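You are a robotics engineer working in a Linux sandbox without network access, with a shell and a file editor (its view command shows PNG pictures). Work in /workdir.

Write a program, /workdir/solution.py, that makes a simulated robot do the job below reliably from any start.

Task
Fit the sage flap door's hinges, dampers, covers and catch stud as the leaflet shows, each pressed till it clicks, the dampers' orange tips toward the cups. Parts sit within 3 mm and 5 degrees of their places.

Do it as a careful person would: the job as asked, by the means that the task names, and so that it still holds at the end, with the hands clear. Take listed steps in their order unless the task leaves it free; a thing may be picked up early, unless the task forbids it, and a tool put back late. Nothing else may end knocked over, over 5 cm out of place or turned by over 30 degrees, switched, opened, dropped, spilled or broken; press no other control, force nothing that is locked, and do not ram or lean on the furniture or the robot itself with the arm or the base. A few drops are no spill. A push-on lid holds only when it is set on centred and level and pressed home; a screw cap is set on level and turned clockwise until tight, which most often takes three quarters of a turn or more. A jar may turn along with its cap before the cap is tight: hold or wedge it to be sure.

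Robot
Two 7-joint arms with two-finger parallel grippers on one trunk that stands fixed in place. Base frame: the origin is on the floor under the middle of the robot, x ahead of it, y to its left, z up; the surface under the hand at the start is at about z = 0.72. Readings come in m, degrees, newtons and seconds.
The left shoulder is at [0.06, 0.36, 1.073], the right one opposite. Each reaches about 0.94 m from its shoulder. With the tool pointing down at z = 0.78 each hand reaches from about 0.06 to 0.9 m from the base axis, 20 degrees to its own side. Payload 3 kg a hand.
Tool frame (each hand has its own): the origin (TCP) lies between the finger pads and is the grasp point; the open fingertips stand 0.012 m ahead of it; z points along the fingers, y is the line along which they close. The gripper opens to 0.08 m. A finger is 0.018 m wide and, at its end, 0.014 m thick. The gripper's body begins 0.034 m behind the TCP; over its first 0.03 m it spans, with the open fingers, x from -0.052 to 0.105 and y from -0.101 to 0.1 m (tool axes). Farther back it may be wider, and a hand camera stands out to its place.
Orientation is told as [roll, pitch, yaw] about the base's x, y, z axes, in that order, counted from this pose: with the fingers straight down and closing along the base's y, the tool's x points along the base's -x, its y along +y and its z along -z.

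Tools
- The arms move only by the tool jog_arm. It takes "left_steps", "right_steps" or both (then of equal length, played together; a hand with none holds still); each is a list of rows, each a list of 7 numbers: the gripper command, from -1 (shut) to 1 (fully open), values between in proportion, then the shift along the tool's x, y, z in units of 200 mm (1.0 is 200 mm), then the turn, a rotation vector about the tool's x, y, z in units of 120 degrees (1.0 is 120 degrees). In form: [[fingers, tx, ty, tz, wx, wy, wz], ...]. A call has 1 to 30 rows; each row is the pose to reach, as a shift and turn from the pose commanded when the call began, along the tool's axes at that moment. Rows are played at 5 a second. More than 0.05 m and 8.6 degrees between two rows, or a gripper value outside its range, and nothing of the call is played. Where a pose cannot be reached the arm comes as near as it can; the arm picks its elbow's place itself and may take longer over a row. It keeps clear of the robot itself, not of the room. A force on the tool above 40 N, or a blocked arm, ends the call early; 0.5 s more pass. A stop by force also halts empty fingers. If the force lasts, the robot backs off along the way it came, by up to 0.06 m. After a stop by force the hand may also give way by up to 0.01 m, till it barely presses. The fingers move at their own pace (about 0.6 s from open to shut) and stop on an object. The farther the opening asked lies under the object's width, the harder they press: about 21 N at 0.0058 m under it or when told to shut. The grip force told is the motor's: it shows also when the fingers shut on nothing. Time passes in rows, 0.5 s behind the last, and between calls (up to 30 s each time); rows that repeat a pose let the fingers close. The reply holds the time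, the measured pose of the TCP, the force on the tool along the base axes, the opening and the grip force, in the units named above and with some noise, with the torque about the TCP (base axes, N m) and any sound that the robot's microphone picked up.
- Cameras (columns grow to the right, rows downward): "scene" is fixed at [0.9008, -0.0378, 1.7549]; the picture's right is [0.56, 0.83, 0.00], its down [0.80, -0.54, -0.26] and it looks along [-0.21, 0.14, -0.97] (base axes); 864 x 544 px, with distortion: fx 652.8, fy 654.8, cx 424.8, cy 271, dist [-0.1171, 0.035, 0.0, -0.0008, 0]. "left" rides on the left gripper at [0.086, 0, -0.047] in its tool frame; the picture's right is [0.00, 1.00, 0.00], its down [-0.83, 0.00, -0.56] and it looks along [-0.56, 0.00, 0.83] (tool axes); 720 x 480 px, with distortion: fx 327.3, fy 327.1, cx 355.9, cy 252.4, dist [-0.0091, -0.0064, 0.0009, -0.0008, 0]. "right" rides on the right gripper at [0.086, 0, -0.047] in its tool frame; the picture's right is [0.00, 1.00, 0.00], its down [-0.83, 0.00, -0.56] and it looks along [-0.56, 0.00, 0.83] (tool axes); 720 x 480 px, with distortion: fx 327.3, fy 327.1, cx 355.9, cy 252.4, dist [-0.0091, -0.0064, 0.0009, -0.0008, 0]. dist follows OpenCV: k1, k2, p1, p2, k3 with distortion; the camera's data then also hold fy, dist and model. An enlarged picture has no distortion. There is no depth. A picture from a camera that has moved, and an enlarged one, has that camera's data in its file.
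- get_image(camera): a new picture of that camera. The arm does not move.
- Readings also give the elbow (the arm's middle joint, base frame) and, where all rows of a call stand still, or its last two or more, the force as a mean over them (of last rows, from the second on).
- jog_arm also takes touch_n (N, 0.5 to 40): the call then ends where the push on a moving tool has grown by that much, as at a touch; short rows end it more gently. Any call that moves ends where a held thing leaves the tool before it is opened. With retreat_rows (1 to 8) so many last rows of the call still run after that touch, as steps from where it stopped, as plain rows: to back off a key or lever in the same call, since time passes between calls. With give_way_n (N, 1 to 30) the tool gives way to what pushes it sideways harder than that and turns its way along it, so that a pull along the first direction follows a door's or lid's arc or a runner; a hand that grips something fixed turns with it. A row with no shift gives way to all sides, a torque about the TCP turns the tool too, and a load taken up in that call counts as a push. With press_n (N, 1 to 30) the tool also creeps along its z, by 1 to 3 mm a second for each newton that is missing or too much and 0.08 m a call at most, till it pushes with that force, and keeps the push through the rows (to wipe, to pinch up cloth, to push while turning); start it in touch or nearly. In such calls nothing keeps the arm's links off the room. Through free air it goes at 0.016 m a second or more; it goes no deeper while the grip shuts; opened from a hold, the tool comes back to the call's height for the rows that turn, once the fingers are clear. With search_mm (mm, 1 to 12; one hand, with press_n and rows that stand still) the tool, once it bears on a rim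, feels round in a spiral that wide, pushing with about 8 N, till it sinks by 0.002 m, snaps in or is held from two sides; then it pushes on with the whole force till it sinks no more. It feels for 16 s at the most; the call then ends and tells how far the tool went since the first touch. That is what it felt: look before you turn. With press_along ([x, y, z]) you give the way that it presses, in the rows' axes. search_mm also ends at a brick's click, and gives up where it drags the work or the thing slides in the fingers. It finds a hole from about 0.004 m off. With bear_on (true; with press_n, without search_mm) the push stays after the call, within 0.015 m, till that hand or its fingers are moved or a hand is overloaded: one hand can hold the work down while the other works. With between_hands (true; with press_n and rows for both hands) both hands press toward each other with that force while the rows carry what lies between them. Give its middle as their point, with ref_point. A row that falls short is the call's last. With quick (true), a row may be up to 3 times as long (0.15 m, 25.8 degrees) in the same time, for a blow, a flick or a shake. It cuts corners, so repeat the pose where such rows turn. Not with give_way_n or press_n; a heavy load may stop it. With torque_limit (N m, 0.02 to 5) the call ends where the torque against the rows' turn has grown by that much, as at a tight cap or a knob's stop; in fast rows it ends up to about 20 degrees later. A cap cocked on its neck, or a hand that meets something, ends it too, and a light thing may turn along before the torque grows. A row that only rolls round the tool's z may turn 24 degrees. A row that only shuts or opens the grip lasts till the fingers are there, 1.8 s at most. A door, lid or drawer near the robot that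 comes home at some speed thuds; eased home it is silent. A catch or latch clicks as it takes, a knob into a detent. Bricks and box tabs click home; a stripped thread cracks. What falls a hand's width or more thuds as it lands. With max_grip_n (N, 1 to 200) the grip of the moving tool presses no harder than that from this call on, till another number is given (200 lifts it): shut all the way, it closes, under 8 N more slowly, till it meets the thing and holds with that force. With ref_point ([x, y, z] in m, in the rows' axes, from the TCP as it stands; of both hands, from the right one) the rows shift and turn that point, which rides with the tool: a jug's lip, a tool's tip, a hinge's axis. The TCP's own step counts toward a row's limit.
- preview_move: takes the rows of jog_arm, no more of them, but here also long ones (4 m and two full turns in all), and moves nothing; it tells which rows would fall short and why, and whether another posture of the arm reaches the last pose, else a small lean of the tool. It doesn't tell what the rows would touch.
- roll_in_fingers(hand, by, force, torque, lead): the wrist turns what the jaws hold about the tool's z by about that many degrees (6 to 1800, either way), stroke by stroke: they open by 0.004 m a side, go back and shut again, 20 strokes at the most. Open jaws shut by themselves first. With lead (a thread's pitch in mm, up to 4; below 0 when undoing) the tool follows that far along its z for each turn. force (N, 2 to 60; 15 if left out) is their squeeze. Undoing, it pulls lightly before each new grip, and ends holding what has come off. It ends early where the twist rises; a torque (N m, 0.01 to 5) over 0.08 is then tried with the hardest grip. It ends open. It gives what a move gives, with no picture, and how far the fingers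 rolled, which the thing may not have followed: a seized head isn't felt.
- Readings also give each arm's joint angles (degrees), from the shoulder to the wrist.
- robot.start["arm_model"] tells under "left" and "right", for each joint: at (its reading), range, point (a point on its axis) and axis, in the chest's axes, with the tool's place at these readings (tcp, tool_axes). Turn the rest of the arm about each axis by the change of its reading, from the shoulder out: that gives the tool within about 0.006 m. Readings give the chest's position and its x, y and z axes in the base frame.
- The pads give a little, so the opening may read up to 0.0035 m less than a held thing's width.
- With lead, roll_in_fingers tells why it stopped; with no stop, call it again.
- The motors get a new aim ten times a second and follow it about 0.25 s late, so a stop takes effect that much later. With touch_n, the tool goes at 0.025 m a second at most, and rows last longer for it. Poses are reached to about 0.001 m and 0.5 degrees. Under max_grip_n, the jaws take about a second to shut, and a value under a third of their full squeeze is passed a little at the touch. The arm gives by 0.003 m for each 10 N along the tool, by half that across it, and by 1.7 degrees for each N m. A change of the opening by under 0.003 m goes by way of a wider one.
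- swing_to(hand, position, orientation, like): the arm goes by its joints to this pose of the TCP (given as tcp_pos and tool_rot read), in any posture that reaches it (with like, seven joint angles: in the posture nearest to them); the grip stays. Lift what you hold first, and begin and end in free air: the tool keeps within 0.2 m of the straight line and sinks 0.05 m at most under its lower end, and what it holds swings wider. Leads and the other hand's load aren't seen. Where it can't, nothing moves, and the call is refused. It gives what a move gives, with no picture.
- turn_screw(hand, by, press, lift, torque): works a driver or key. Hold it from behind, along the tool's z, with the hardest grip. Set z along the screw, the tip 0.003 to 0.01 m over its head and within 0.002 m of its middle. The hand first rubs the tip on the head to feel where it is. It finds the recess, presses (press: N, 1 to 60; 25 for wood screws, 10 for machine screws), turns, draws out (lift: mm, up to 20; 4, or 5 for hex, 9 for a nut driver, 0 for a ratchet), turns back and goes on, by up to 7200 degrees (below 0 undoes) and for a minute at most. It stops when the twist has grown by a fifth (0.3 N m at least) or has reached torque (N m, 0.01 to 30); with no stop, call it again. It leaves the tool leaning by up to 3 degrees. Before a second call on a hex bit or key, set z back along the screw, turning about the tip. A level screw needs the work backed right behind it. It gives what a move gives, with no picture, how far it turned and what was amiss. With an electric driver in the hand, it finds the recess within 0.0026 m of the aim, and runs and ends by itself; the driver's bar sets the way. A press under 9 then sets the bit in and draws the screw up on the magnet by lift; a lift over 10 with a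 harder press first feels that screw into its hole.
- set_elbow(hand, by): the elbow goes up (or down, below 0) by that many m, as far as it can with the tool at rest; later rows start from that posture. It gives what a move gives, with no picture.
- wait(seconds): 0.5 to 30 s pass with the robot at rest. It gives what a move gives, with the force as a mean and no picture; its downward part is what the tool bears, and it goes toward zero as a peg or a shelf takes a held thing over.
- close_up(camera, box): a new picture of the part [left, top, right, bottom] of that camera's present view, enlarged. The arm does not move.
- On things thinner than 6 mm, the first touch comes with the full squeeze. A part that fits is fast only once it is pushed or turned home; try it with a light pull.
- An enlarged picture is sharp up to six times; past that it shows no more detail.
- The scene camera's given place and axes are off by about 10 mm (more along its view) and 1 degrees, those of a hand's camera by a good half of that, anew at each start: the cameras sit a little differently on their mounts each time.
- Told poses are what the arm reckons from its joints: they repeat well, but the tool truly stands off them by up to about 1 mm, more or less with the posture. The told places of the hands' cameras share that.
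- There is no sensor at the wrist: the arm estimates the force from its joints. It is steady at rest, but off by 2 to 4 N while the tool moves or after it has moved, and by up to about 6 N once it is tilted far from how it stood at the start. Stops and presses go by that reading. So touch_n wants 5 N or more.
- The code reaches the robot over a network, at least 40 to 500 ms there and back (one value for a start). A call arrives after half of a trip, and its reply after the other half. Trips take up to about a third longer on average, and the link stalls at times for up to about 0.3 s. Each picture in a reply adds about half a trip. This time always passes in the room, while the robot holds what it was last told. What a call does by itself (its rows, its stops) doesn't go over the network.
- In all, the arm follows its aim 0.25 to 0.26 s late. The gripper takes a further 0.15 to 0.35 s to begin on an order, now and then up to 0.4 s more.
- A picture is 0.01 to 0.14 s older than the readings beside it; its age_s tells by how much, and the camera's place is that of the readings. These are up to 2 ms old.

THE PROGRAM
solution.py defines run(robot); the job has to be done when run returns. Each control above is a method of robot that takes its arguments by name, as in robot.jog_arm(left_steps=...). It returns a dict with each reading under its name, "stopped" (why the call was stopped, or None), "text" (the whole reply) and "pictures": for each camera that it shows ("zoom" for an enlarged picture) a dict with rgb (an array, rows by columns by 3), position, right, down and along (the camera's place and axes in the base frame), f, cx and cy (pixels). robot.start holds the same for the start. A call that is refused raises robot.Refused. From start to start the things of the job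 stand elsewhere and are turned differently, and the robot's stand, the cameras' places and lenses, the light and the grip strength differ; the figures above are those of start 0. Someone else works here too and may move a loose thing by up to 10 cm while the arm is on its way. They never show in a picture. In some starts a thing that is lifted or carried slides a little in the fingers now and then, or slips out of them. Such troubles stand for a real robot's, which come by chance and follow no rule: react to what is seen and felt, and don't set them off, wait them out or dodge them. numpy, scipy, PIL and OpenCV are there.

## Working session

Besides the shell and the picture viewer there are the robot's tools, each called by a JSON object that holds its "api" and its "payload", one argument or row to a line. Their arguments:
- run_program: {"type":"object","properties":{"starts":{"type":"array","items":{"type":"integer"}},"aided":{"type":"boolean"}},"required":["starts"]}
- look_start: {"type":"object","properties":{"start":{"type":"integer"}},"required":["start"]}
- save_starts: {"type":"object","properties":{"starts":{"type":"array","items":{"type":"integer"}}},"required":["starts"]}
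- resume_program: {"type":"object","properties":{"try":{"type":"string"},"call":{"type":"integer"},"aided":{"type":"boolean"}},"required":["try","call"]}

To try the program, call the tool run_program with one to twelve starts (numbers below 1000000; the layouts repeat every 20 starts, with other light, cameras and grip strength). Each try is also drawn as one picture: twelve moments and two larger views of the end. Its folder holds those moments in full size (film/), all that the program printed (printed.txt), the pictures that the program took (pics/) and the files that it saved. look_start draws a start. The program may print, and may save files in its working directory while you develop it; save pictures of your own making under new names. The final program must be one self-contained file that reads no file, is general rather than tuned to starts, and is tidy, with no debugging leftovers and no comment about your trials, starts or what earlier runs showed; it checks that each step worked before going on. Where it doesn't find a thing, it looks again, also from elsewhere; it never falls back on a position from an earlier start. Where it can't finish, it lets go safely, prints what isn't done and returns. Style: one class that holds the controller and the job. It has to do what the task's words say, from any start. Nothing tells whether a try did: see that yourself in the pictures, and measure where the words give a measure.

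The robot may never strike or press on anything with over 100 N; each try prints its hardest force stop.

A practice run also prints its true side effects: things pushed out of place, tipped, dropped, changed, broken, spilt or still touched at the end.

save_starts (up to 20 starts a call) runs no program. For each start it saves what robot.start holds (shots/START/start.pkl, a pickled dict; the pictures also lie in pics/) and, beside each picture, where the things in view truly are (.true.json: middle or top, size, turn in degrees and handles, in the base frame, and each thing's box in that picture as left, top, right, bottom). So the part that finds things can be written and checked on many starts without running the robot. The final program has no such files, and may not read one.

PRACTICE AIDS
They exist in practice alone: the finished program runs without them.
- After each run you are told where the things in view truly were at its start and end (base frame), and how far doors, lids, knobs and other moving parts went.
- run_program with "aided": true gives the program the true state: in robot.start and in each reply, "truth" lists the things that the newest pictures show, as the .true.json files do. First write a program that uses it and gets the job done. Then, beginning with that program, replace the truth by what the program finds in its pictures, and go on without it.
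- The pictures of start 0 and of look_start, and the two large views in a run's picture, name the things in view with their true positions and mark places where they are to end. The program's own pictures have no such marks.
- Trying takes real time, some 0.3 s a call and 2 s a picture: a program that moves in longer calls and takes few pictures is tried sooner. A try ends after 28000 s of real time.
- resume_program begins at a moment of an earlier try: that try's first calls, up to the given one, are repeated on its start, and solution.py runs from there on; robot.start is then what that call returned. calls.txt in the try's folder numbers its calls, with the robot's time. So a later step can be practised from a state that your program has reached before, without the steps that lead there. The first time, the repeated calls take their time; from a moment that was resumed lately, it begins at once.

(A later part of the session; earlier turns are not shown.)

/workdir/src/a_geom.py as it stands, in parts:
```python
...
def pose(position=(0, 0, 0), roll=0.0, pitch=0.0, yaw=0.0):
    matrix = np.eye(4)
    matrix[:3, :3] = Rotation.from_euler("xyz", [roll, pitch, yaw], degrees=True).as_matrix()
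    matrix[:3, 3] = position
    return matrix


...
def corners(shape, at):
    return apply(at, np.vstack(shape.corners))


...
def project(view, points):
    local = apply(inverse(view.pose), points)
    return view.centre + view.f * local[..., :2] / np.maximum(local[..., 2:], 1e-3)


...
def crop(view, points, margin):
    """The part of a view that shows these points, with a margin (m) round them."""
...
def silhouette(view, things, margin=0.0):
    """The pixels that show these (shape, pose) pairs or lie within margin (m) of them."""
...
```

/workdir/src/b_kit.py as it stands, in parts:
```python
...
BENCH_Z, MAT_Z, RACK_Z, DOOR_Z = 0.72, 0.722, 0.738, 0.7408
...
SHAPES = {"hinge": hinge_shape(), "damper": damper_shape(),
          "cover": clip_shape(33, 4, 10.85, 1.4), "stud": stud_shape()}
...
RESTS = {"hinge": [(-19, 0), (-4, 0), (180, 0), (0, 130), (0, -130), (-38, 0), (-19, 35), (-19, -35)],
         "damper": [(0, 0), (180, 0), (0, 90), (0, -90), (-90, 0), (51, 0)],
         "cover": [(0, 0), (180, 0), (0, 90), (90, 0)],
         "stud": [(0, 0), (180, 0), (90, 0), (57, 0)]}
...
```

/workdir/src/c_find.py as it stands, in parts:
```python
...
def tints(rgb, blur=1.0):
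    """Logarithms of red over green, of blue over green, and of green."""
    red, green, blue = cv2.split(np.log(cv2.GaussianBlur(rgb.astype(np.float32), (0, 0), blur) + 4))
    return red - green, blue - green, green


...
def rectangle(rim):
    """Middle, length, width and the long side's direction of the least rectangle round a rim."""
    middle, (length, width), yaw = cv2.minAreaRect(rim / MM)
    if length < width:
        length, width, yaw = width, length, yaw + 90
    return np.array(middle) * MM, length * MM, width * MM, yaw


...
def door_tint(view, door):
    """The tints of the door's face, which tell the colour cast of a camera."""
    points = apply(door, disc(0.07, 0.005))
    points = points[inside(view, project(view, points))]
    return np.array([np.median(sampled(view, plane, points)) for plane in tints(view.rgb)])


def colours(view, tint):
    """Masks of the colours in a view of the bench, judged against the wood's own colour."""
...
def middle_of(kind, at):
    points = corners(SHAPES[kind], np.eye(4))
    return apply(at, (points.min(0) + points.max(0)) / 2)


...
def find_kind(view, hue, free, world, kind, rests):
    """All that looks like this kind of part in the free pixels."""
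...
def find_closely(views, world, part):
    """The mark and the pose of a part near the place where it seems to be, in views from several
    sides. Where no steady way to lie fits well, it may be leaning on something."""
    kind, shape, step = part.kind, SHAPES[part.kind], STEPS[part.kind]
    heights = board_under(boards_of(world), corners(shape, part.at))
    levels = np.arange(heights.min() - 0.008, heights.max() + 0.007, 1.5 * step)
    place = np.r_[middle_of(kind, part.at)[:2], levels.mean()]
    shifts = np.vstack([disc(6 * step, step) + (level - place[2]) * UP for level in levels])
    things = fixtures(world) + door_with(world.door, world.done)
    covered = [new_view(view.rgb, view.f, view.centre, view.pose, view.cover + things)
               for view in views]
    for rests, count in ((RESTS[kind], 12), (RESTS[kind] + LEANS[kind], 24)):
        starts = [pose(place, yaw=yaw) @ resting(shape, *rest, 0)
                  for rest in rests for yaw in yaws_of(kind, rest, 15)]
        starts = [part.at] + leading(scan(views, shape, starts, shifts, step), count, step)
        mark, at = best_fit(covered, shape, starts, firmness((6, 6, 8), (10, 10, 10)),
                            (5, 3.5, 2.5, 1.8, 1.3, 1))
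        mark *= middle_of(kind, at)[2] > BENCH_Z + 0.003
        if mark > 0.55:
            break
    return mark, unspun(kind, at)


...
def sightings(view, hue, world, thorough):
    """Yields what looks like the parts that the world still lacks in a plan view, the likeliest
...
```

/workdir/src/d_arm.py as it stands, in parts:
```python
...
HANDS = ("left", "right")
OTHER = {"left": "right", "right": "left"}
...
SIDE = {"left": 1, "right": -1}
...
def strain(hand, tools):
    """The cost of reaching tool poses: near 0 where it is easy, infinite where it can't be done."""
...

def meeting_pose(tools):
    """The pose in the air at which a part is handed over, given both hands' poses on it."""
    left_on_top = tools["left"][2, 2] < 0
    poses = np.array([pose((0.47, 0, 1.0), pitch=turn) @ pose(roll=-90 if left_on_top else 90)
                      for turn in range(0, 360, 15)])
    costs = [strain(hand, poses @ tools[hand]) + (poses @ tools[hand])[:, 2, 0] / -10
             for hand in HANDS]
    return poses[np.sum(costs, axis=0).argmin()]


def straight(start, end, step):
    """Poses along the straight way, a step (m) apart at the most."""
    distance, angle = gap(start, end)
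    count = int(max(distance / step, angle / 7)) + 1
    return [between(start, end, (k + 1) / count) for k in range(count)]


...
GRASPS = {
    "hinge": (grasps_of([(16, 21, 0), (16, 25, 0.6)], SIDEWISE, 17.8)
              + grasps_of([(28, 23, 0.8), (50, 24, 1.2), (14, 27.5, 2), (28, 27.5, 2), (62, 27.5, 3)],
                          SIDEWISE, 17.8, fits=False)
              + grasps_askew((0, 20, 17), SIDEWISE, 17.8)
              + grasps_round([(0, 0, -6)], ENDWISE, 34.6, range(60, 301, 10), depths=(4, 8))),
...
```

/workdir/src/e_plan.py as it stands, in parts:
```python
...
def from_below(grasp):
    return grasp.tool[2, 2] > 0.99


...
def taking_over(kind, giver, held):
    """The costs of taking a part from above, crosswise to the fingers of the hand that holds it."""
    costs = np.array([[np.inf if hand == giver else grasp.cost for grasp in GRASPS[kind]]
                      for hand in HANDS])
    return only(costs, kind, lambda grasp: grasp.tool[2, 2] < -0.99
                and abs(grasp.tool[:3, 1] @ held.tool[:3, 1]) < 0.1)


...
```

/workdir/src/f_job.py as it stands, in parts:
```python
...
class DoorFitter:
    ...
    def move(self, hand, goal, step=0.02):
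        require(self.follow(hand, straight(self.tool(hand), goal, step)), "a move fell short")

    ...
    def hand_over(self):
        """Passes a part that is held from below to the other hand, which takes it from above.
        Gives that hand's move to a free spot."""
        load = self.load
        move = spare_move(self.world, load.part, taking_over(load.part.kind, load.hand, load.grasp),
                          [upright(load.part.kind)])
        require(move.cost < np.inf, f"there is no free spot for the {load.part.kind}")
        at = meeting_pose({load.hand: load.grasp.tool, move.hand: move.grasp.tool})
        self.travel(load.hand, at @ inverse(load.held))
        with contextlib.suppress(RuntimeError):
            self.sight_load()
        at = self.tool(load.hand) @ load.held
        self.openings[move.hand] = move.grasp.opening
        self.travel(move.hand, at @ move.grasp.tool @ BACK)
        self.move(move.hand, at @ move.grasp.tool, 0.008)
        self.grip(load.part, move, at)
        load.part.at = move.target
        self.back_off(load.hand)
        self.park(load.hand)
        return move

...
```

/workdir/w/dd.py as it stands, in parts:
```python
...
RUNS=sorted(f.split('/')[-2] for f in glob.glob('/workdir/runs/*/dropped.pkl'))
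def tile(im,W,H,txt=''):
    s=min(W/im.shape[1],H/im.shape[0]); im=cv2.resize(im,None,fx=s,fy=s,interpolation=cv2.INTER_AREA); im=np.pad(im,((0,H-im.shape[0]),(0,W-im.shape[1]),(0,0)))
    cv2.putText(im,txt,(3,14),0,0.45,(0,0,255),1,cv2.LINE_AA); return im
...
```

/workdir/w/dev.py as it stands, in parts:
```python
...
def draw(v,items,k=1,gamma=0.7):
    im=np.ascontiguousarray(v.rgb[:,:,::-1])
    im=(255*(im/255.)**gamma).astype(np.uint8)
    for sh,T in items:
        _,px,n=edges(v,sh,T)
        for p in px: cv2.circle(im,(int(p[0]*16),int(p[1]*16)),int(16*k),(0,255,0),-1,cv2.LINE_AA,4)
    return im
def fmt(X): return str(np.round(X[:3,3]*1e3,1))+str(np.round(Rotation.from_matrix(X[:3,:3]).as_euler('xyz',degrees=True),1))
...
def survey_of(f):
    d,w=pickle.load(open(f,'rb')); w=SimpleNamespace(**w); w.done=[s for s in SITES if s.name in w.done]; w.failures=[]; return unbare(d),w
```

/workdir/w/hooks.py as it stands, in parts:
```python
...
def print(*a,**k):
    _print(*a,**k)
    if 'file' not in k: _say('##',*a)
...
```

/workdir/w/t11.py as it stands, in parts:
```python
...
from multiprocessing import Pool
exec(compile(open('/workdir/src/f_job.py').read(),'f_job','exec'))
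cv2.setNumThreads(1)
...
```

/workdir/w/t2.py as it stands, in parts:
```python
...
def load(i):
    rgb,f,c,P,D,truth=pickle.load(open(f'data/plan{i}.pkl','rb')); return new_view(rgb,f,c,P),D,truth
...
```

```bash
cd /workdir && cat w/hooks.py w/x4.py w/x5.py w/lg.sh w/ed.py; cat w/t12.py w/t15.py w/dev.py; ls runs | tail -40
```

```text
# ================================================================ development hooks
import pickle, time, traceback
_n=[0]; _log=open('log.txt','w'); _F=[None]
def _say(*a):
    print('%6.1f'%(_F[0].readings['time_s'] if _F[0] else 0),*a,file=_log,flush=True)
def _fmt(X): return 'None' if X is None else '[%.1f %.1f %.1f | %.1f %.1f %.1f]'%(*X[:3,3]*1e3,*Rotation.from_matrix(X[:3,:3]).as_euler('xyz',degrees=True))
def _name(shape):
    for k,v in list(SHAPES.items())+[('door',DOOR),('rack',RACK),('leaflet',LEAFLET)]:
        if v is shape: return k
    return 'site'
def _draw(v,items,name):
    im=(255*(np.ascontiguousarray(v.rgb[:,:,::-1])/255.)**0.7).astype(np.uint8)
    for sh,T in items:
        for p in edges(v,sh,T)[1]: cv2.circle(im,(int(p[0]*16),int(p[1]*16)),16,(0,255,0),-1,cv2.LINE_AA,4)
    _n[0]+=1; fn='o%03d_%s'%(_n[0],name); cv2.imwrite(fn+'.jpg',im); return fn
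def _bare(v): return dict(rgb=cv2.imencode('.png',v.rgb)[1],f=v.f,centre=v.centre,pose=v.pose,cover=v.cover,tool=v.cover[0][1] if v.cover else None)
_best_fit=best_fit
def best_fit(views,shape,starts,firm,*a,**k):
    m,at=_best_fit(views,shape,starts,firm,*a,**k)
    for view in views:
        fn=_draw(view,[(shape,at)] if at is not None else [],_name(shape))
        if len(view.cover): pickle.dump((_bare(view),shape,starts,at),open(fn+'.pkl','wb'))
    _say('   fit',fn,'%.2f'%m,_fmt(at))
    return m,at
_sightings=sightings
def sightings(view,hue,world,thorough):
    t=time.process_time(); ps=[]; w={**vars(world),'slide':None,'loose':[],'done':[s.name for s in world.done]}
    for p in _sightings(view,hue,world,thorough):
        _say('   seen',p.kind+_fmt(p.at),'%.2f'%p.mark); ps.append(p); yield p
    fn=_draw(view,loose_things(ps)+fixtures(world)+[(DOOR,world.door)],'survey')
    pickle.dump((_bare(view),w),open(fn+'.pkl','wb'))
    _say('   parts',fn,'%.0fs'%(time.process_time()-t),'door',_fmt(world.door),'clutter',len(world.clutter),'loose',len(world.loose))
def _short(a):
    if isinstance(a,np.ndarray) and a.shape==(4,4): return _fmt(a)
    if isinstance(a,SimpleNamespace): return getattr(a,'name',None) or (a.kind+_fmt(a.at) if hasattr(a,'kind') else ('goal'+_fmt(a.goal) if hasattr(a,'goal') else ('%s cost %.1f grasp %s open %.0f'%(a.hand,a.cost,_fmt(a.grasp.tool@DOWN),a.grasp.opening*1e3) if hasattr(a,'grasp') else '.')))
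    if isinstance(a,float): return '%.4f'%a
    return '' if callable(a) else str(a)[:60]
def _wrap(name):
    f=getattr(DoorFitter,name)
    def g(self,*a,**k):
        _F[0]=self; _say(name,*map(_short,a),*[f'{x}={_short(y)}' for x,y in k.items()])
        r=f(self,*a,**k)
        if name=='calibrate': _say('  corr',*[c+_fmt(x) for c,x in self.corrections.items()],'door',_fmt(self.world.door))
        if name=='sight_load': _say('   held',_fmt(self.load.held))
        if r is not None and name!='sight_load': _say('  ',name,'->',_short(r))
        return r
    setattr(DoorFitter,name,g)
for _m in vars(DoorFitter).copy():
    if not _m.startswith('_') and _m not in 'view_of hand_room plans stand_back grip tool width push play follow move rise set_fingers travel park hover carrier zoom look advance work feel_down'.split(): _wrap(_m)
_play=DoorFitter.play
def _p(self,ways,**o):
    _F[0]=self
    try: return _play(self,ways,**o)
    finally:
        r=self.readings; extra=[x[:60 if 'as much as was asked' in x else 170] for x in r['text'].split('\n') if not x.startswith(('left','right','chest','time_s')) and x.strip()]
        for h,w in ways.items():
            d,a=gap(self.tool(h),w[-1])
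            if o or extra or d>0.004 or a>1 or len(ways)>1 or (self.openings[h]==0 and len(w)==3): _say('     play',h,len(w),{k:v for k,v in o.items() if k!='press_along'},'left',np.round((self.tool(h)-w[-1])[:3,3]*1e3,1),'%.1fdeg'%a,'z %.1f'%(self.tool(h)[2,3]*1e3),'F',r.get(h+'_mean force',r[h+'_contact_force']),'w',r[h+'_width'],*extra,*(['J',r[h+'_joint angles']] if d>0.004 and not o else []))
DoorFitter.play=_p
_park=DoorFitter.park
def _pk(self,*hands):
    t=self.readings['time_s']; _park(self,*hands)
    if self.readings['time_s']>t:
        for h in hands: _say('     parked',h,np.round(self.readings[h+'_joint angles']).astype(int).tolist(),self.readings[h+'_elbow'])
DoorFitter.park=_pk
_print=print
def print(*a,**k):
    _print(*a,**k)
    if 'file' not in k: _say('##',*a)
def run(robot):
    t=time.time(); f=DoorFitter(robot); f.troubles=(RuntimeError,robot.Refused)
    try: f.work()
    except Exception: print(traceback.format_exc()[-900:])
    print('sim %.0fs real %.0fs cpu %.0fs'%(f.readings['time_s'],time.time()-t,time.process_time()))
def drop_parts(f,robot,kinds,rng):
    w=f.world
    for kind in kinds:
        try:
            ps=[p for p in w.loose if p.kind==kind and not hasattr(p,'junk')]
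            if not ps: continue
            p=min(ps,key=lambda p:taking_now(w,p).min()); lift=lambda tk: best_move(present_relief(w,p),p.kind,tk,p.at,[p.at])
            m=f.approach(p,lift); f.take(p,m); h=m.hand
            for k in range(50):
                site=[s for s in SITES if s.kind==kind][rng.integers(1 if kind=='stud' else 2)]
                a=rng.uniform(0.15,1); spot=(1-a)*p.at[:3,3]+a*(w.door@site.seat)[:3,3]; spot[2]=rng.uniform(0.79,0.82)
                o=spot-SHOULDERS[h]; T=tool_pose(spot,np.degrees(np.arctan2(o[1],o[0]))-SIDE[h]*rng.uniform(-40,120))@pose(roll=rng.uniform(-10,10),pitch=rng.uniform(-20,20))
                if depth_in(w.bench,spot)>0.08 and strain(h,T)<1.5 and all(norm((q.at[:3,3]-spot)[:2])>0.05 for q in w.loose): break
            f.travel(h,T); f.load=None; f.openings[h]=0.05
            d=unit(np.r_[(w.door[:3,3]-spot)[:2],0])*rng.uniform(0,0.08)
            f.play({h:[shifted(T,d*k/4) for k in range(1,5)]}); f.rise(h,0.04)
            w.loose.append(SimpleNamespace(kind=kind,at=pose([*(spot+d*.8)[:2],0.755]),junk=1,set_aside=True,approached=True))
        except RuntimeError as e: print('prep',e); f.recover(); f.survey()
    w.failures.clear()
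def run(robot):
    t=time.time(); f=DoorFitter(robot); f.troubles=(RuntimeError,robot.Refused); w=f.world
    try:
        f.calibrate(); f.survey()
        rng=np.random.default_rng(int(abs(robot.start['left_tcp_pos'][0])*1e4+abs(robot.start['right_tcp_pos'][1])*1e4))
        drop_parts(f,robot,['hinge','cover','cover','damper','stud'],rng)
        f.survey(); n=0
        show=lambda: ' '.join('%s%d'%(p.kind[0],tilt_of(p.at)) for p in w.loose)
        print('dropped',show())
        for k in range(10):
            ps=[p for p in w.loose if min(fitting_move(present_relief(w,p),p.kind,taking_now(w,p),p.at,w.door@x.seat).cost for x in open_sites(w,p.kind))==np.inf and not p.set_aside]
            if not ps: break
            ps.sort(key=lambda p:(taking_now(w,p).min()==np.inf,sum(norm(t[:2,3]-p.at[:2,3])<0.03 for h,t in w.failures)))
            p=ps[0]; print('%.0f try %s%d'%(f.readings['time_s'],p.kind[0],tilt_of(p.at)),end=' ')
            try:
                if taking_now(w,p).min()<np.inf: f.set_aside(p)
                else: print('drag',end=' '); f.drag(p)
            except f.troubles as e: print('!',e,end=' '); f.recover(); f.survey()
            print('->',show())
    except Exception: print(traceback.format_exc()[-900:])
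    print('sim %.0fs real %.0fs cpu %.0fs'%(f.readings['time_s'],time.time()-t,time.process_time()))
def run(robot):
    t=time.time(); f=DoorFitter(robot); f.troubles=(RuntimeError,robot.Refused); w=f.world
    J=lambda h: np.round(f.readings[h+'_joint angles']).astype(int).tolist()
    for j in robot.start['arm_model']['left']['joints'] if 'joints' in robot.start['arm_model']['left'] else [robot.start['arm_model']['left']]: print(str(j)[:900])
    g0=[g for g in GRASPS['cover'] if from_below(g)][0]
    for z,elbow in ((1.0,1),(0.92,0),(0.92,1)):
      for spin in (0,180):
        try:
            f.park(*HANDS)
            tools={'right':g0.tool,'left':tool_pose((0,0,0.0085),spin)}
            at=meeting_pose(tools); at[2,3]=z
            f.travel('right',at@tools['right']); f.travel('left',at@tools['left']@BACK); f.move('left',at@tools['left']@pose(-0.01*UP))
            print(z,elbow,spin,'x',np.round((at@tools['left'])[:3,0],1),np.round((at@tools['right'])[:3,0],1),'L',J('left'),'R',J('right'))
            f.back_off('right'); f.park('right')
            if elbow: f.readings=robot.set_elbow(hand='left',by=0.3); print('   elbow',J('left'),f.readings['left_elbow'])
            goal=tool_pose((0.494,-0.236,0.95),-90.4+spin*0.5)
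            print('   across',f.follow('left',swing('left',f.tool('left'),goal,0.04)),J('left'))
        except f.troubles as e: print('!',e)
    print('sim %.0fs real %.0fs cpu %.0fs'%(f.readings['time_s'],time.time()-t,time.process_time()))
#!/bin/bash
# lg.sh dir from_time to_time
awk -v a=$2 -v b=$3 '{ if ($1+0>0 || $1=="0.0") t=$1+0; if (t>=a && t<=b) print }' /workdir/runs/$1/log.txt | grep -v "sight_load\|sight_door\|let_go\|line_up ->\| take [a-z]*\[\|^ *[0-9.]* line_up\|press_home \[" | sed 's/stopped in row.*hand): the force on the tool changed.*/TOUCH/; s/  */ /g' | cut -c1-${4:-190}
def sub(f,*pairs):
    f='/workdir/'+f; s=open(f).read()
    for a,b in zip(pairs[::2],pairs[1::2]):
        assert s.count(a)==1,(f,a,s.count(a)); s=s.replace(a,b)
    open(f,'w').write(s)
def cut(f,a,b,new):
    f='/workdir/'+f; s=open(f).read(); assert s.count(a)==1,(a,s.count(a)); i=s.index(a); k=s.index(b,i+1) if b else len(s)
    open(f,'w').write(s[:i]+new+s[k:])
# survey on dropped parts, with a mock study
from dd import *
from multiprocessing import Pool
cv2.setNumThreads(1)
def one(r):
    t0=time.process_time(); w,t,d=dropped(r); w.loose=[]; w.earlier=[]; w.clutter=[]; o=[]
    for n,cam in enumerate(('scene','scene','left','right')):
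        v=unbare(d['plans'][cam]); o.append('|')
        for p in sightings(v,colours(v,door_tint(v,w.door)),w,n>0):
            e,x=min(((norm(middle_of(p.kind,p.at)[:2]-x['centre'][:2]),x) for x in t if x['kind']==p.kind),key=lambda e:e[0])
            ok=e<6*STEPS[p.kind] and not x.get('got')
            o.append('%s%d%s'%(p.kind[0],100*p.mark,'(%d,e%d)'%(x['tilt'],e*1e3) if ok else 'x%d'%(e*1e3)))
            if ok:
                x['got']=1; w.loose.append(p); w.clutter=[rim for rim in w.clutter if depth_in(rim,middle_of(p.kind,p.at))<-0.01]
            else: w.refuted.append(p)
        if len(w.loose)==len(t): break
    return r[-3:]+' '+' '.join(o)+' missing '+str([(x['kind'],x['tilt']) for x in t if not x.get('got')])+' %.0fs'%(time.process_time()-t0)
if __name__=='__main__':
    for o in Pool(2).imap(one,[r for r in RUNS if len(sys.argv)<2 or r[-3:] in sys.argv[1:]]): print(o,flush=True)
# mock righting on the dropped parts (true-ish poses from the two close views, cached)
from dd import *
from multiprocessing import Pool
import os
cv2.setNumThreads(1)
def poses(r):
    fn=f'/workdir/data/dp_{r}.pkl'
    if os.path.exists(fn): return pickle.load(open(fn,'rb'))
    w,t,d=dropped(r); out=[]
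    for x in t:
        views=[unbare(b) for y,b in d['close'] if y['centre']==x['centre']]; k=x['kind']
        if not views: continue
        p=SimpleNamespace(kind=k,at=shifted(resting(SHAPES[k],0,0,0),[*x['centre'][:2],0.73]))
        m,at=find_closely(views,w,p); out.append((k,at,m,x))
    pickle.dump(out,open(fn,'wb')); return out
def one(r):
    t0=time.process_time(); ps=poses(r); w,t,d=dropped(r); w.loose=[SimpleNamespace(kind=k,at=at,set_aside=False) for k,at,m,x in ps]; o=[]
    for p,(k,at,m,x) in zip(list(w.loose),ps):
        w.loose=[p]
        s='%s%d/%d m%d e%.0f v%.1f:'%(k[0],x['tilt'],tilt_of(at),100*m,1e3*norm(middle_of(k,at)-x['centre']),viewing_move(w,p).cost); tk=taking_now(w,p)
        fm=min(fitting_move(present_relief(w,p),k,tk,p.at,w.door@site.seat).cost for site in open_sites(w,k))
        if fm<np.inf: s+='fit%.1f'%fm
        elif tk.min()==np.inf: s+='drag%.1f'%dragging_move(w,p).cost
        elif lifting_move(w,p,tk).cost<np.inf: s+='lift%.1f'%lifting_move(w,p,tk).cost
        else:
            mv=spare_move(w,p,tk,next_rests(p)); s+='to%d %.1f'%(tilt_of(mv.target),mv.cost) if mv.cost<np.inf else 'STUCK'
        o.append(s)
    return r[-3:]+'\n  '+'\n  '.join(o)+' %.0fs'%(time.process_time()-t0)
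if __name__=='__main__':
    for o in Pool(2).imap(one,[r for r in RUNS if len(sys.argv)<2 or r[-3:] in sys.argv[1:]]): print(o,flush=True)
import sys,pickle,glob,json,time
sys.path.insert(0,'/workdir/w')
import numpy as np,cv2
for _f in sorted(glob.glob('/workdir/src/[a-e]_*.py')): exec(compile(open(_f).read(),_f,'exec'))
from mont import mont
np.set_printoptions(precision=2,suppress=True,linewidth=170)
def V(p,corr=np.eye(4),cover=()): return new_view(p['rgb'],p['f'],(p['cx'],p['cy']),camera_of(p)@corr,cover)
def draw(v,items,k=1,gamma=0.7):
    im=np.ascontiguousarray(v.rgb[:,:,::-1])
    im=(255*(im/255.)**gamma).astype(np.uint8)
    for sh,T in items:
        _,px,n=edges(v,sh,T)
        for p in px: cv2.circle(im,(int(p[0]*16),int(p[1]*16)),int(16*k),(0,255,0),-1,cv2.LINE_AA,4)
    return im
def fmt(X): return str(np.round(X[:3,3]*1e3,1))+str(np.round(Rotation.from_matrix(X[:3,:3]).as_euler('xyz',degrees=True),1))
def unbare(d):
    v=new_view(cv2.imdecode(d['rgb'],1),d['f'],d['centre'],d['pose'],d['cover']); v.tool=d['tool']; return v
def survey_of(f):
    d,w=pickle.load(open(f,'rb')); w=SimpleNamespace(**w); w.done=[s for s in SITES if s.name in w.done]; w.failures=[]; return unbare(d),w
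014_start56
015_start42
016_start46
016_start48
016_start60
016_start62
016_start65
016_start76
017_start5
018_start1
018_start3
019_start81
019_start83
019_start84
019_start85
019_start87
019_start89
020_start107
020_start109
020_start110
020_start111
020_start112
020_start113
021_start107
022_start107
023_start121
023_start124
023_start129
023_start131
023_start134
023_start137
024_start141
024_start144
024_start149
024_start154
025_start161
025_start163
025_start169
025_start173
026_start1
```

```bash
cd /workdir && cat w/dd.py && cat runs/025_start173/printed.txt | head -40; grep -n "o080\|o07[0-9]" runs/025_start173/log.txt | cut -c1-200
```

```text
from dev import *
def dropped(run):
    d=pickle.load(open(f'/workdir/runs/{run}/dropped.pkl','rb')); w=SimpleNamespace(**d['world']); w.failures=[]; w.refuted=[]; w.done=[]
    t=d['truth']['things'] if isinstance(d['truth'],dict) else d['truth']
    for x in t: x['kind']=([k for k in SHAPES if k in x['name']]+[None])[0]
    for x,_ in d['close']: x['kind']=[k for k in SHAPES if k in x['name']][0]
    return w,[x for x in t if x['kind']],d
RUNS=sorted(f.split('/')[-2] for f in glob.glob('/workdir/runs/*/dropped.pkl'))
def tile(im,W,H,txt=''):
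    s=min(W/im.shape[1],H/im.shape[0]); im=cv2.resize(im,None,fx=s,fy=s,interpolation=cv2.INTER_AREA); im=np.pad(im,((0,H-im.shape[0]),(0,W-im.shape[1]),(0,0)))
    cv2.putText(im,txt,(3,14),0,0.45,(0,0,255),1,cv2.LINE_AA); return im
def sheet(ims,k):
    ims=ims+[0*ims[0]]*(-len(ims)%k); cv2.imwrite('/workdir/w/a.png',np.vstack([np.hstack(ims[i:i+k]) for i in range(0,len(ims),k)]))
if __name__=='__main__':
    ims=[]
    for r in RUNS:
        w,t,d=dropped(r)
        for x,b in d['close'][::2]: ims.append(tile(draw(unbare(b),[]),230,190,'%s %s %d'%(r[-3:],x['kind'],x['tilt'])))
    sheet(ims,7)
dropped h3 h18 c178 d0 s0 d94 c66
592 try c178 ! it found no way there; nothing moved -> h3 h18 c0 d0 s0 d94 c65
813 try d94 -> h3 h18 c0 d0 s0 c65 d0
910 try s0 drag ! the stud can't be taken -> h3 h18 c0 d0 s0 d0 c65
1060 try s0 drag ! the stud can't be taken -> h3 h18 c0 d0 s0 d0 c65
1093 try s0 drag ! the stud can't be taken -> h3 h18 c0 d0 s0 d0 c65
1093 try s0 drag ! the stud can't be taken -> h3 h18 c0 d0 s0 d0 c65
1093 try s0 drag ! the stud can't be taken -> h3 h18 c0 d0 s0 d0 c65
1093 try s0 drag ! the stud can't be taken -> h3 h18 c0 d0 s0 d0 c65
1093 try s0 drag ! the stud can't be taken -> h3 h18 c0 d0 s0 d0 c65
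1093 try s0 drag ! the stud can't be taken -> h3 h18 c0 d0 s0 d0 c65
sim 1093s real 1286s cpu 518s
210: 746.8    fit o070_cover 0.71 [502.5 179.9 752.1 | -0.5 -0.6 137.8]
220: 760.7    fit o072_cover 0.41 [495.6 129.3 728.9 | -41.4 84.8 -174.4]
221: 760.7    fit o074_cover 0.41 [492.4 124.8 729.0 | 173.7 55.2 40.0]
223: 760.7    parts o075_survey 37s door [653.5 121.2 740.8 | 0.0 0.0 -43.0] clutter 4 loose 6
229: 812.9    fit o077_cover 0.47 [625.2 270.3 722.8 | -179.5 -19.7 -134.9]
230: 812.9    fit o079_cover 0.53 [622.1 277.0 728.2 | -46.2 53.3 174.6]
232: 812.9    parts o080_survey 30s door [653.5 121.2 740.8 | 0.0 0.0 -43.0] clutter 4 loose 7
```

```bash
cd /workdir && export OMP_NUM_THREADS=1 OPENBLAS_NUM_THREADS=1 && cat > w/e1.py <<'EOF'
import sys; sys.path.insert(0,'w'); from ed import *
sub('src/c_find.py',"mark *= middle_of(kind, at)[2] > BENCH_Z + 0.003","mark *= corners(shape, at)[:, 2].min() > BENCH_Z - 0.004")
cut('src/d_arm.py','def meeting_pose(tools):','def straight(','''def meeting_pose(tools, taker):
    """The pose in the air at which a part is handed over, given both hands' poses on it. With its
    camera on top, the taker's arm keeps the posture that it needs to go on."""
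    poses = np.array([pose((0.47, 0, 0.95), pitch=turn) @ pose(roll=-90 * SIDE[taker])
                      for turn in range(0, 360, 15)])
    costs = sum(strain(hand, poses @ tools[hand]) for hand in HANDS)
    return poses[(costs - 3 * (poses @ tools[taker])[:, 2, 0]).argmin()]


''')
sub('src/f_job.py',"at = meeting_pose({load.hand: load.grasp.tool, move.hand: move.grasp.tool})","at = meeting_pose({load.hand: load.grasp.tool, move.hand: move.grasp.tool}, move.hand)")
EOF
python3 w/e1.py; cd w; cat > t16.py <<'EOF'
from dd import *
for taker in HANDS:
  for kind in SHAPES:
    for g0 in [g for g in GRASPS[kind] if from_below(g)][:40:7]:
        c=taking_over(kind,OTHER[taker],g0)[HANDS.index(taker)]
        for i in np.argsort(c)[:2]:
            if c[i]==np.inf: print('none'); continue
            tools={OTHER[taker]:g0.tool,taker:GRASPS[kind][i].tool}; at=meeting_pose(tools,taker)
            print(taker,kind,(at@tools[taker])[:3,0],(at@tools[taker])[:3,2],(at@tools[OTHER[taker]])[:3,0],[float(strain(h,at@tools[h]).round(2)) for h in HANDS])
EOF
python3 t16.py | sort | uniq -c | head -50
cat > t17.py <<'EOF'
from dd import *
v,w=survey_of('/workdir/runs/025_start173/o080_survey.pkl'); w.refuted=[]
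for th in (0,1):
    w.loose=[]
    for p in sightings(v,colours(v,door_tint(v,w.door)),w,th): print(th,p.kind,fmt(p.at),'%.2f'%p.mark)
for r in RUNS:
    ps=pickle.load(open(f'/workdir/data/dp_{r}.pkl','rb'))
    print(r,[(k[0],int(100*m),int(1e3*corners(SHAPES[k],at)[:,2].min())) for k,at,m,x in ps])
EOF
python3 t17.py
```

```text
      1 left cover [ 0.26 -0.    0.97] [ 0. -1. -0.] [ 0.97  0.   -0.26] [0.27, 0.35]
      1 left cover [-0.  0.  1.] [-0. -1. -0.] [-1.  0. -0.] [0.18, 0.19]
      2 left cover [-0. -0.  1.] [ 0. -1.  0.] [-1. -0. -0.] [0.18, 0.18]
      1 left cover [-0. -0.  1.] [ 0. -1.  0.] [-1. -0. -0.] [0.18, 0.19]
      1 left cover [-0. -0.  1.] [ 0. -1. -0.] [-1.  0. -0.] [0.19, 0.18]
      1 left cover [-0. -0.  1.] [ 0. -1. -0.] [-1.  0. -0.] [0.19, 0.19]
      1 left cover [0.26 0.   0.97] [ 0. -1.  0.] [ 0.97  0.   -0.26] [0.27, 0.35]
      1 left cover [0.26 0.   0.97] [ 0. -1.  0.] [ 0.97  0.   -0.26] [0.27, 0.36]
      2 left cover [0.26 0.   0.97] [-0. -1.  0.] [ 0.97 -0.   -0.26] [0.27, 0.35]
      1 left cover [0.26 0.   0.97] [-0. -1.  0.] [ 0.97 -0.   -0.26] [0.27, 0.36]
      1 left damper [ 0.26 -0.    0.97] [ 0. -1. -0.] [ 0.97  0.   -0.26] [0.26, 0.35]
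      1 left damper [-0.  0.  1.] [-0. -1. -0.] [-1.  0. -0.] [0.19, 0.19]
      1 left damper [-0. -0.  1.] [ 0. -1.  0.] [-1. -0. -0.] [0.18, 0.18]
      2 left damper [-0. -0.  1.] [ 0. -1.  0.] [-1. -0. -0.] [0.18, 0.19]
      1 left damper [-0. -0.  1.] [ 0. -1. -0.] [-1.  0. -0.] [0.18, 0.19]
      1 left damper [0.26 0.   0.97] [ 0. -1.  0.] [ 0.97  0.   -0.26] [0.27, 0.38]
      2 left damper [0.26 0.   0.97] [-0. -1.  0.] [ 0.97 -0.   -0.26] [0.27, 0.35]
      1 left damper [0.26 0.   0.97] [-0. -1.  0.] [ 0.97 -0.   -0.26] [0.27, 0.36]
      1 left hinge [ 0.26 -0.    0.97] [-0. -1. -0.] [ 0.97  0.   -0.26] [0.21, 0.35]
      1 left hinge [0. 0. 1.] [-0. -1.  0.] [-1.  0. -0.] [0.18, 0.18]
      1 left stud [ 0.26 -0.    0.97] [-0. -1. -0.] [ 0.97  0.   -0.26] [0.27, 0.35]
      1 left stud [-0.  0.  1.] [-0. -1.  0.] [-1.  0. -0.] [0.18, 0.18]
      1 left stud [-0. -0.  1.] [ 0. -1. -0.] [-1.  0. -0.] [0.18, 0.18]
      1 left stud [0.26 0.   0.97] [-0. -1.  0.] [ 0.97  0.   -0.26] [0.27, 0.35]
      2 right cover [ 0.26 -0.    0.97] [ 0.  1. -0.] [ 0.97 -0.   -0.26] [0.35, 0.27]
      1 right cover [ 0.26 -0.    0.97] [ 0.  1. -0.] [ 0.97 -0.   -0.26] [0.36, 0.27]
      1 right cover [ 0.26 -0.    0.97] [0. 1. 0.] [ 0.97 -0.   -0.26] [0.35, 0.27]
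      1 right cover [ 0.26 -0.    0.97] [0. 1. 0.] [ 0.97 -0.   -0.26] [0.36, 0.27]
      1 right cover [-0.  0.  1.] [ 0.  1. -0.] [-1. -0.  0.] [0.18, 0.19]
      1 right cover [-0.  0.  1.] [ 0.  1. -0.] [-1. -0.  0.] [0.19, 0.19]
      2 right cover [-0.  0.  1.] [-0.  1. -0.] [-1. -0. -0.] [0.18, 0.18]
      1 right cover [-0.  0.  1.] [-0.  1. -0.] [-1. -0. -0.] [0.19, 0.18]
      1 right cover [-0. -0.  1.] [0. 1. 0.] [-1.  0. -0.] [0.19, 0.18]
      1 right cover [0.26 0.   0.97] [-0.  1.  0.] [ 0.97  0.   -0.26] [0.35, 0.27]
      2 right damper [ 0.26 -0.    0.97] [ 0.  1. -0.] [ 0.97 -0.   -0.26] [0.35, 0.27]
      1 right damper [ 0.26 -0.    0.97] [ 0.  1. -0.] [ 0.97 -0.   -0.26] [0.36, 0.27]
      1 right damper [ 0.26 -0.    0.97] [0. 1. 0.] [ 0.97 -0.   -0.26] [0.34, 0.27]
      1 right damper [-0.  0.  1.] [ 0.  1. -0.] [-1. -0.  0.] [0.19, 0.18]
      1 right damper [-0.  0.  1.] [-0.  1. -0.] [-1. -0. -0.] [0.18, 0.18]
      2 right damper [-0.  0.  1.] [-0.  1. -0.] [-1. -0. -0.] [0.19, 0.18]
      1 right damper [-0. -0.  1.] [0. 1. 0.] [-1.  0. -0.] [0.19, 0.19]
      1 right damper [0.26 0.   0.97] [-0.  1.  0.] [ 0.97  0.   -0.26] [0.35, 0.26]
      1 right hinge [ 0. -0.  1.] [-0.  1.  0.] [-1. -0. -0.] [0.18, 0.18]
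      1 right hinge [0.26 0.   0.97] [-0.  1. -0.] [ 0.97 -0.   -0.26] [0.35, 0.32]
      1 right stud [ 0. -0.  1.] [-0.  1.  0.] [-1. -0. -0.] [0.18, 0.18]
      1 right stud [ 0.26 -0.    0.97] [0. 1. 0.] [ 0.97 -0.   -0.26] [0.35, 0.27]
      1 right stud [-0.  0.  1.] [-0.  1. -0.] [-1. -0. -0.] [0.18, 0.18]
      1 right stud [0.26 0.   0.97] [-0.  1. -0.] [ 0.97 -0.   -0.26] [0.35, 0.27]
0 hinge [539.6 416.4 733.2][ -1.7  -0.  107.5] 0.53
0 hinge [642.9 139.2 756.9][-18.4  -1.  174.5] 0.50
0 hinge [1089.8   29.5  737.2][-18.8   0.1 -45.2] 0.34
0 hinge [1066.8    0.3  737.1][-19.4  -0.4 135.5] 0.28
0 cover [502.3 180.1 751.7][ -0.5  -1.9 -42.9] 0.66
0 damper [406.1 165.  729.1][ -0.   -1.3 -56.3] 0.61
0 cover [1072.    98.5  731.9][  -0.     5.5 -135. ] 0.58
0 stud [516.3 111.  731.9][-179.8   -0.1    0.2] 0.54
0 damper [569.1  36.1 734.3][135.8  85.3  42. ] 0.54
0 cover [693.1 -57.2 731.9][ 0.1  4.9 46.2] 0.46
0 stud [1037.5  -33.3  730. ][ 91.1   0.  -47.3] 0.36
0 cover [496.5 125.9 731.9][   0.1   -5.8 -133. ] 0.34
1 hinge [539.6 416.4 733.2][ -1.7  -0.  107.5] 0.53
1 hinge [642.9 139.2 756.9][-18.4  -1.  174.5] 0.50
1 hinge [1089.8   29.5  737.2][-18.8   0.1 -45.2] 0.34
1 hinge [1021.7  -48.8  761. ][-41.   -1.8 -43.3] 0.30
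1 cover [502.3 180.1 751.7][ -0.5  -1.9 -42.9] 0.66
1 cover [1067.    93.3  733.1][-133.6   89.5   91.9] 0.63
1 damper [406.1 165.  729.1][ -0.   -1.3 -56.3] 0.61
1 stud [516.3 111.  731.9][-179.8   -0.1    0.2] 0.54
1 damper [569.1  36.1 734.3][135.8  85.3  42. ] 0.54
1 cover [693.1 -57.2 731.9][ 0.1  4.9 46.2] 0.46
1 cover [621.4 274.1 733.2][  23.2   89.8 -109.4] 0.44
1 stud [1037.5  -33.3  730. ][ 91.1   0.  -47.3] 0.36
1 stud [616.3 238.7 749.9][ 0.4 -0.4  0.3] 0.22
1 stud [780.3  85.4 749.8][-0.3 -0.1  0. ] 0.19
023_start121 [('h', 66, 721), ('d', 62, 720), ('c', 65, 719), ('h', 62, 726), ('d', 70, 722), ('c', 74, 740), ('s', 71, 719)]
023_start124 [('h', 55, 741), ('d', 67, 719), ('c', 80, 719), ('h', 59, 741), ('d', 72, 719), ('c', 58, 719), ('s', 72, 740)]
023_start129 [('h', 66, 722), ('d', 62, 741), ('c', 72, 719), ('h', 64, 721), ('d', 64, 740), ('c', 63, 740), ('s', 73, 719)]
023_start131 [('h', 55, 722), ('d', 63, 720), ('c', 77, 740), ('h', 59, 719), ('d', 62, 741), ('c', 67, 740), ('s', 68, 719)]
023_start134 [('h', 55, 722), ('d', 48, 721), ('c', 78, 740), ('h', 62, 733), ('d', 74, 728), ('c', 80, 740), ('s', 60, 719)]
023_start137 [('h', 59, 734), ('d', 63, 722), ('c', 55, 719), ('h', 59, 720), ('d', 70, 720), ('c', 62, 720)]
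```

```bash
cd /workdir/w && export OMP_NUM_THREADS=1 OPENBLAS_NUM_THREADS=1 && cat > t17.py <<'EOF'
from dd import *
v,w=survey_of('/workdir/runs/025_start173/o080_survey.pkl'); w.refuted=[]
hue=colours(v,door_tint(v,w.door))
ims=[tile(draw(v,[]),800,800)]
t=[]
for p in [(0.679,-0.172),(1.07,0.098),(0.693,-0.057),(0.4965,0.126),(0.621,0.274),(1.089,0.03),(1.0375,-0.033),(0.502,0.18)]:
    c=crop(v,np.array([[*p,0.73]]),0.05); t.append(tile(draw(c,[]),200,200,str(p)))
ims.append(np.vstack([np.hstack(t[i:i+2]) for i in range(0,8,2)]))
cv2.imwrite('a.png',np.hstack(ims))
free=silhouette(v,[(SHAPES['cover'],pose((0.679,-0.172,0.73)))],0.02)
w.loose=[]
for p in sorted(find_kind(v,hue,free,w,'cover',RESTS['cover']),key=lambda p:-p.mark)[:6]: print(fmt(p.at),p.mark)
print(w.clutter and [np.round(np.r_[rectangle(r)[0],rectangle(r)[1:]],3) for r in w.clutter])
EOF
python3 t17.py; sed -n 195,235p ../runs/025_start173/log.txt | cut -c1-170
```

```text
[502.3 180.  751.8][ -0.6  -2.  -42.7] 0.6556461993628302
[617.1 289.2 740.3][ 42.1  59.7 -95.5] 0.1375953234127272
[654.7 291.3 767.1][  0.   -0.  -42.7] 0.0
[823.  134.4 767.1][ -0.   -0.  -42.9] 0.0
[array([ 1.12,  0.06,  0.09,  0.02, 45.  ]), array([  1.05,   0.08,   0.04,   0.03, 136.22]), array([ 1.09,  0.12,  0.04,  0.04, 45.  ]), array([ 0.94, -0.11,  0.04,  0.02, 45.  ])]
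 685.9 sight_load
 685.9    fit o066_cover 0.76 [503.1 179.3 782.3 | 0.1 0.2 -43.3]
 685.9    fit o067_cover 0.76 [502.3 179.8 781.6 | 0.2 2.4 -43.3]
 685.9    held [0.8 0.2 7.7 | -180.0 -0.3 0.3]
 689.8      play right 5 {'touch_n': 6} left [-0.   0.8  2.5] 0.2deg z 759.8 F [-1.0, -1.7, -0.4] w 0.032 stopped in row 5 (right hand): the force on the tool changed
 689.8 let_go
 693.3 survey
 705.4 unwind right [250.0 -720.0 1050.0 | 180.0 0.0 135.0]
 708.1      parked left [-23, -29, -37, 145, -20, 60, -1] [-0.0459, 0.368, 1.3821]
 708.1      parked right [-23, -29, -37, 145, -20, 60, -1] [-0.0471, -0.3681, 1.3819]
 708.1    fit o068_site 0.80 [653.4 121.2 740.8 | -0.0 0.0 -43.0]
 708.1    seen hinge[539.6 416.4 733.2 | -1.7 -0.1 107.5] 0.53
 708.1    seen hinge[642.9 139.2 756.9 | -18.4 -1.0 174.5] 0.50
 708.1    seen cover[502.3 180.0 751.8 | -0.6 -2.0 -42.7] 0.65
 708.1 study cover[502.3 180.0 751.8 | -0.6 -2.0 -42.7]
 746.8    fit o070_cover 0.71 [502.5 179.9 752.1 | -0.5 -0.6 137.8]
 746.8    study -> True
 746.8    seen damper[406.1 165.0 729.1 | 0.0 -1.3 -56.2] 0.61
 746.8    seen stud[516.3 111.0 731.9 | -179.9 -0.0 0.4] 0.54
 746.8    seen damper[569.0 36.1 734.3 | 136.6 85.3 43.0] 0.53
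 746.8    seen cover[1072.0 98.5 731.9 | -0.0 5.5 -135.0] 0.40
 746.8 study cover[1072.0 98.5 731.9 | -0.0 5.5 -135.0]
 746.8    study -> False
 746.8    seen cover[496.5 125.9 732.0 | 0.1 -5.8 -133.0] 0.35
 746.8 study cover[496.5 125.9 732.0 | 0.1 -5.8 -133.0]
 760.7    fit o072_cover 0.41 [495.6 129.3 728.9 | -41.4 84.8 -174.4]
 760.7    fit o074_cover 0.41 [492.4 124.8 729.0 | 173.7 55.2 40.0]
 760.7    study -> False
 760.7    parts o075_survey 37s door [653.5 121.2 740.8 | 0.0 0.0 -43.0] clutter 4 loose 6
 784.0 unwind left [250.0 720.0 1050.0 | -180.0 0.0 -135.0]
 786.3      parked left [-24, -29, -37, 145, -20, 60, -1] [-0.0458, 0.3671, 1.3819]
 786.3      parked right [-23, -29, -37, 145, -20, 60, -1] [-0.0469, -0.3669, 1.382]
 786.3    seen cover[621.4 274.1 733.2 | 23.2 89.8 -109.4] 0.44
 786.3 study cover[621.4 274.1 733.2 | 23.2 89.8 -109.4]
 812.9    fit o077_cover 0.47 [625.2 270.3 722.8 | -179.5 -19.7 -134.9]
 812.9    fit o079_cover 0.53 [622.1 277.0 728.2 | -46.2 53.3 174.6]
 812.9    study -> True
 812.9    parts o080_survey 30s door [653.5 121.2 740.8 | 0.0 0.0 -43.0] clutter 4 loose 7
 812.9 ## -> h3 h18 c0 d0 s0 d94 c65
 812.9 ## 813 try d94
 812.9 set_aside damper[568.8 36.1 734.3 | 145.5 85.0 51.7]
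```

View /workdir/w/a.png

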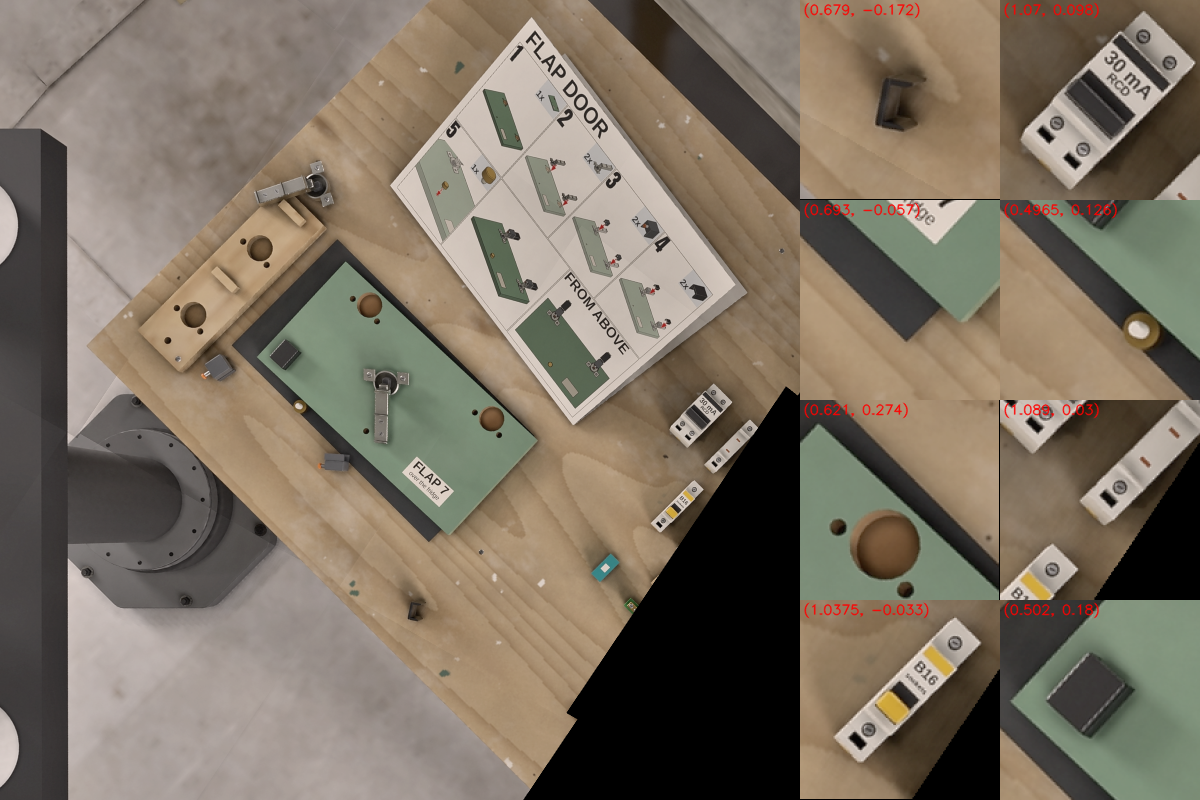

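```bash
cd /workdir/w && export OMP_NUM_THREADS=1 OPENBLAS_NUM_THREADS=1 && cat > t17.py <<'EOF'
from dd import *
v,w=survey_of('/workdir/runs/025_start173/o080_survey.pkl'); w.refuted=[]
tint=door_tint(v,w.door); hue=colours(v,tint)
planes=tints(v.rgb); wood=tint+[0.4,-0.08,-0.07]
woody=(v.rgb[...,0]>0)&(np.abs(planes[0]-wood[0])<0.08)&(np.abs(planes[1]-wood[1])<0.1)
red,blue,light=(p-np.median(p[woody]) for p in planes)
c,r=project(v,np.array([0.679,-0.172,0.735])).astype(int)
print(light[r-24:r+25:4,c-24:c+25:4]); print((blue-red)[r-24:r+25:4,c-24:c+25:4])
m=np.dstack([hue.black,(light<-1.1)&(v.rgb[...,0]>0),(light<-0.9)&(blue-red>0.1)&(v.rgb[...,0]>0)]).astype(np.uint8)*255
cv2.imwrite('a.png',cv2.resize(m,(900,900),interpolation=cv2.INTER_AREA))
EOF
python3 t17.py
```

```text
[[-0.45 -0.57 -0.66 -0.72 -0.71 -0.66 -0.71 -0.81 -0.87 -0.79 -0.45 -0.17 -0.04]
 [-0.4  -0.58 -0.71 -0.85 -0.98 -0.93 -0.95 -1.02 -1.13 -1.17 -0.94 -0.35 -0.12]
 [-0.35 -0.49 -0.7  -0.91 -1.26 -1.12 -1.04 -1.02 -1.01 -1.   -1.04 -0.74 -0.21]
 [-0.25 -0.41 -0.69 -0.95 -1.51 -1.37 -1.51 -1.53 -1.48 -0.84 -0.73 -0.47 -0.27]
 [-0.13 -0.28 -0.58 -0.98 -1.47 -1.   -1.04 -1.24 -1.09 -0.96 -0.75 -0.44 -0.3 ]
 [-0.08 -0.19 -0.47 -1.1  -1.31 -0.94 -1.07 -1.32 -1.11 -0.83 -0.62 -0.54 -0.46]
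 [-0.06 -0.13 -0.32 -1.2  -1.05 -0.96 -1.26 -1.6  -1.14 -0.76 -0.58 -0.48 -0.44]
 [-0.04 -0.08 -0.21 -1.33 -1.08 -1.2  -1.45 -1.96 -1.28 -0.8  -0.6  -0.48 -0.43]
 [-0.01 -0.05 -0.22 -1.44 -1.18 -1.51 -1.9  -2.21 -1.58 -0.98 -0.66 -0.5  -0.37]
 [ 0.02 -0.04 -0.44 -1.5  -1.53 -1.89 -1.75 -1.62 -1.55 -1.1  -0.69 -0.46 -0.31]
 [ 0.   -0.04 -0.58 -1.4  -1.76 -2.01 -1.5  -1.22 -1.23 -1.26 -0.53 -0.34 -0.24]
 [ 0.02 -0.   -0.03 -0.13 -0.59 -1.01 -1.34 -1.18 -0.68 -0.37 -0.27 -0.23 -0.17]
 [ 0.06  0.05  0.01  0.   -0.06 -0.1  -0.15 -0.28 -0.26 -0.23 -0.18 -0.15 -0.14]]
[[-0.08 -0.1  -0.13 -0.16 -0.12 -0.06 -0.06 -0.08 -0.07 -0.09 -0.03 -0.01 -0.  ]
 [-0.08 -0.12 -0.14 -0.19 -0.21 -0.15 -0.1  -0.11 -0.14 -0.17 -0.13 -0.02 -0.  ]
 [-0.09 -0.1  -0.12 -0.13  0.02  0.06  0.02 -0.05 -0.1  -0.11 -0.12 -0.1   0.  ]
 [-0.08 -0.09 -0.13 -0.04  0.38  0.29  0.29  0.28  0.15  0.05 -0.01 -0.02 -0.03]
 [-0.06 -0.07 -0.11  0.02  0.34  0.1   0.08 -0.09 -0.09 -0.1  -0.07 -0.03 -0.03]
 [-0.06 -0.05 -0.08  0.09  0.3   0.1   0.07 -0.19 -0.15 -0.07 -0.04 -0.09 -0.13]
 [-0.03 -0.    0.    0.21  0.3   0.1  -0.01 -0.26 -0.13 -0.06 -0.04 -0.09 -0.12]
 [-0.02  0.01  0.08  0.32  0.22  0.01  0.01 -0.25 -0.18 -0.08 -0.06 -0.1  -0.13]
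 [ 0.    0.03  0.12  0.36  0.14 -0.09 -0.02 -0.19 -0.25 -0.15 -0.11 -0.1  -0.11]
 [ 0.    0.02  0.09  0.37  0.07 -0.11 -0.15 -0.18 -0.29 -0.18 -0.13 -0.11 -0.1 ]
 [-0.03 -0.01  0.06  0.36  0.38  0.27 -0.02 -0.17 -0.23 -0.29 -0.09 -0.1  -0.09]
 [-0.02 -0.01  0.05  0.11  0.08  0.08  0.11 -0.03 -0.06 -0.04 -0.08 -0.08 -0.07]
 [-0.01 -0.01  0.01  0.04  0.04  0.02  0.02 -0.01 -0.04 -0.06 -0.06 -0.06 -0.07]]
```

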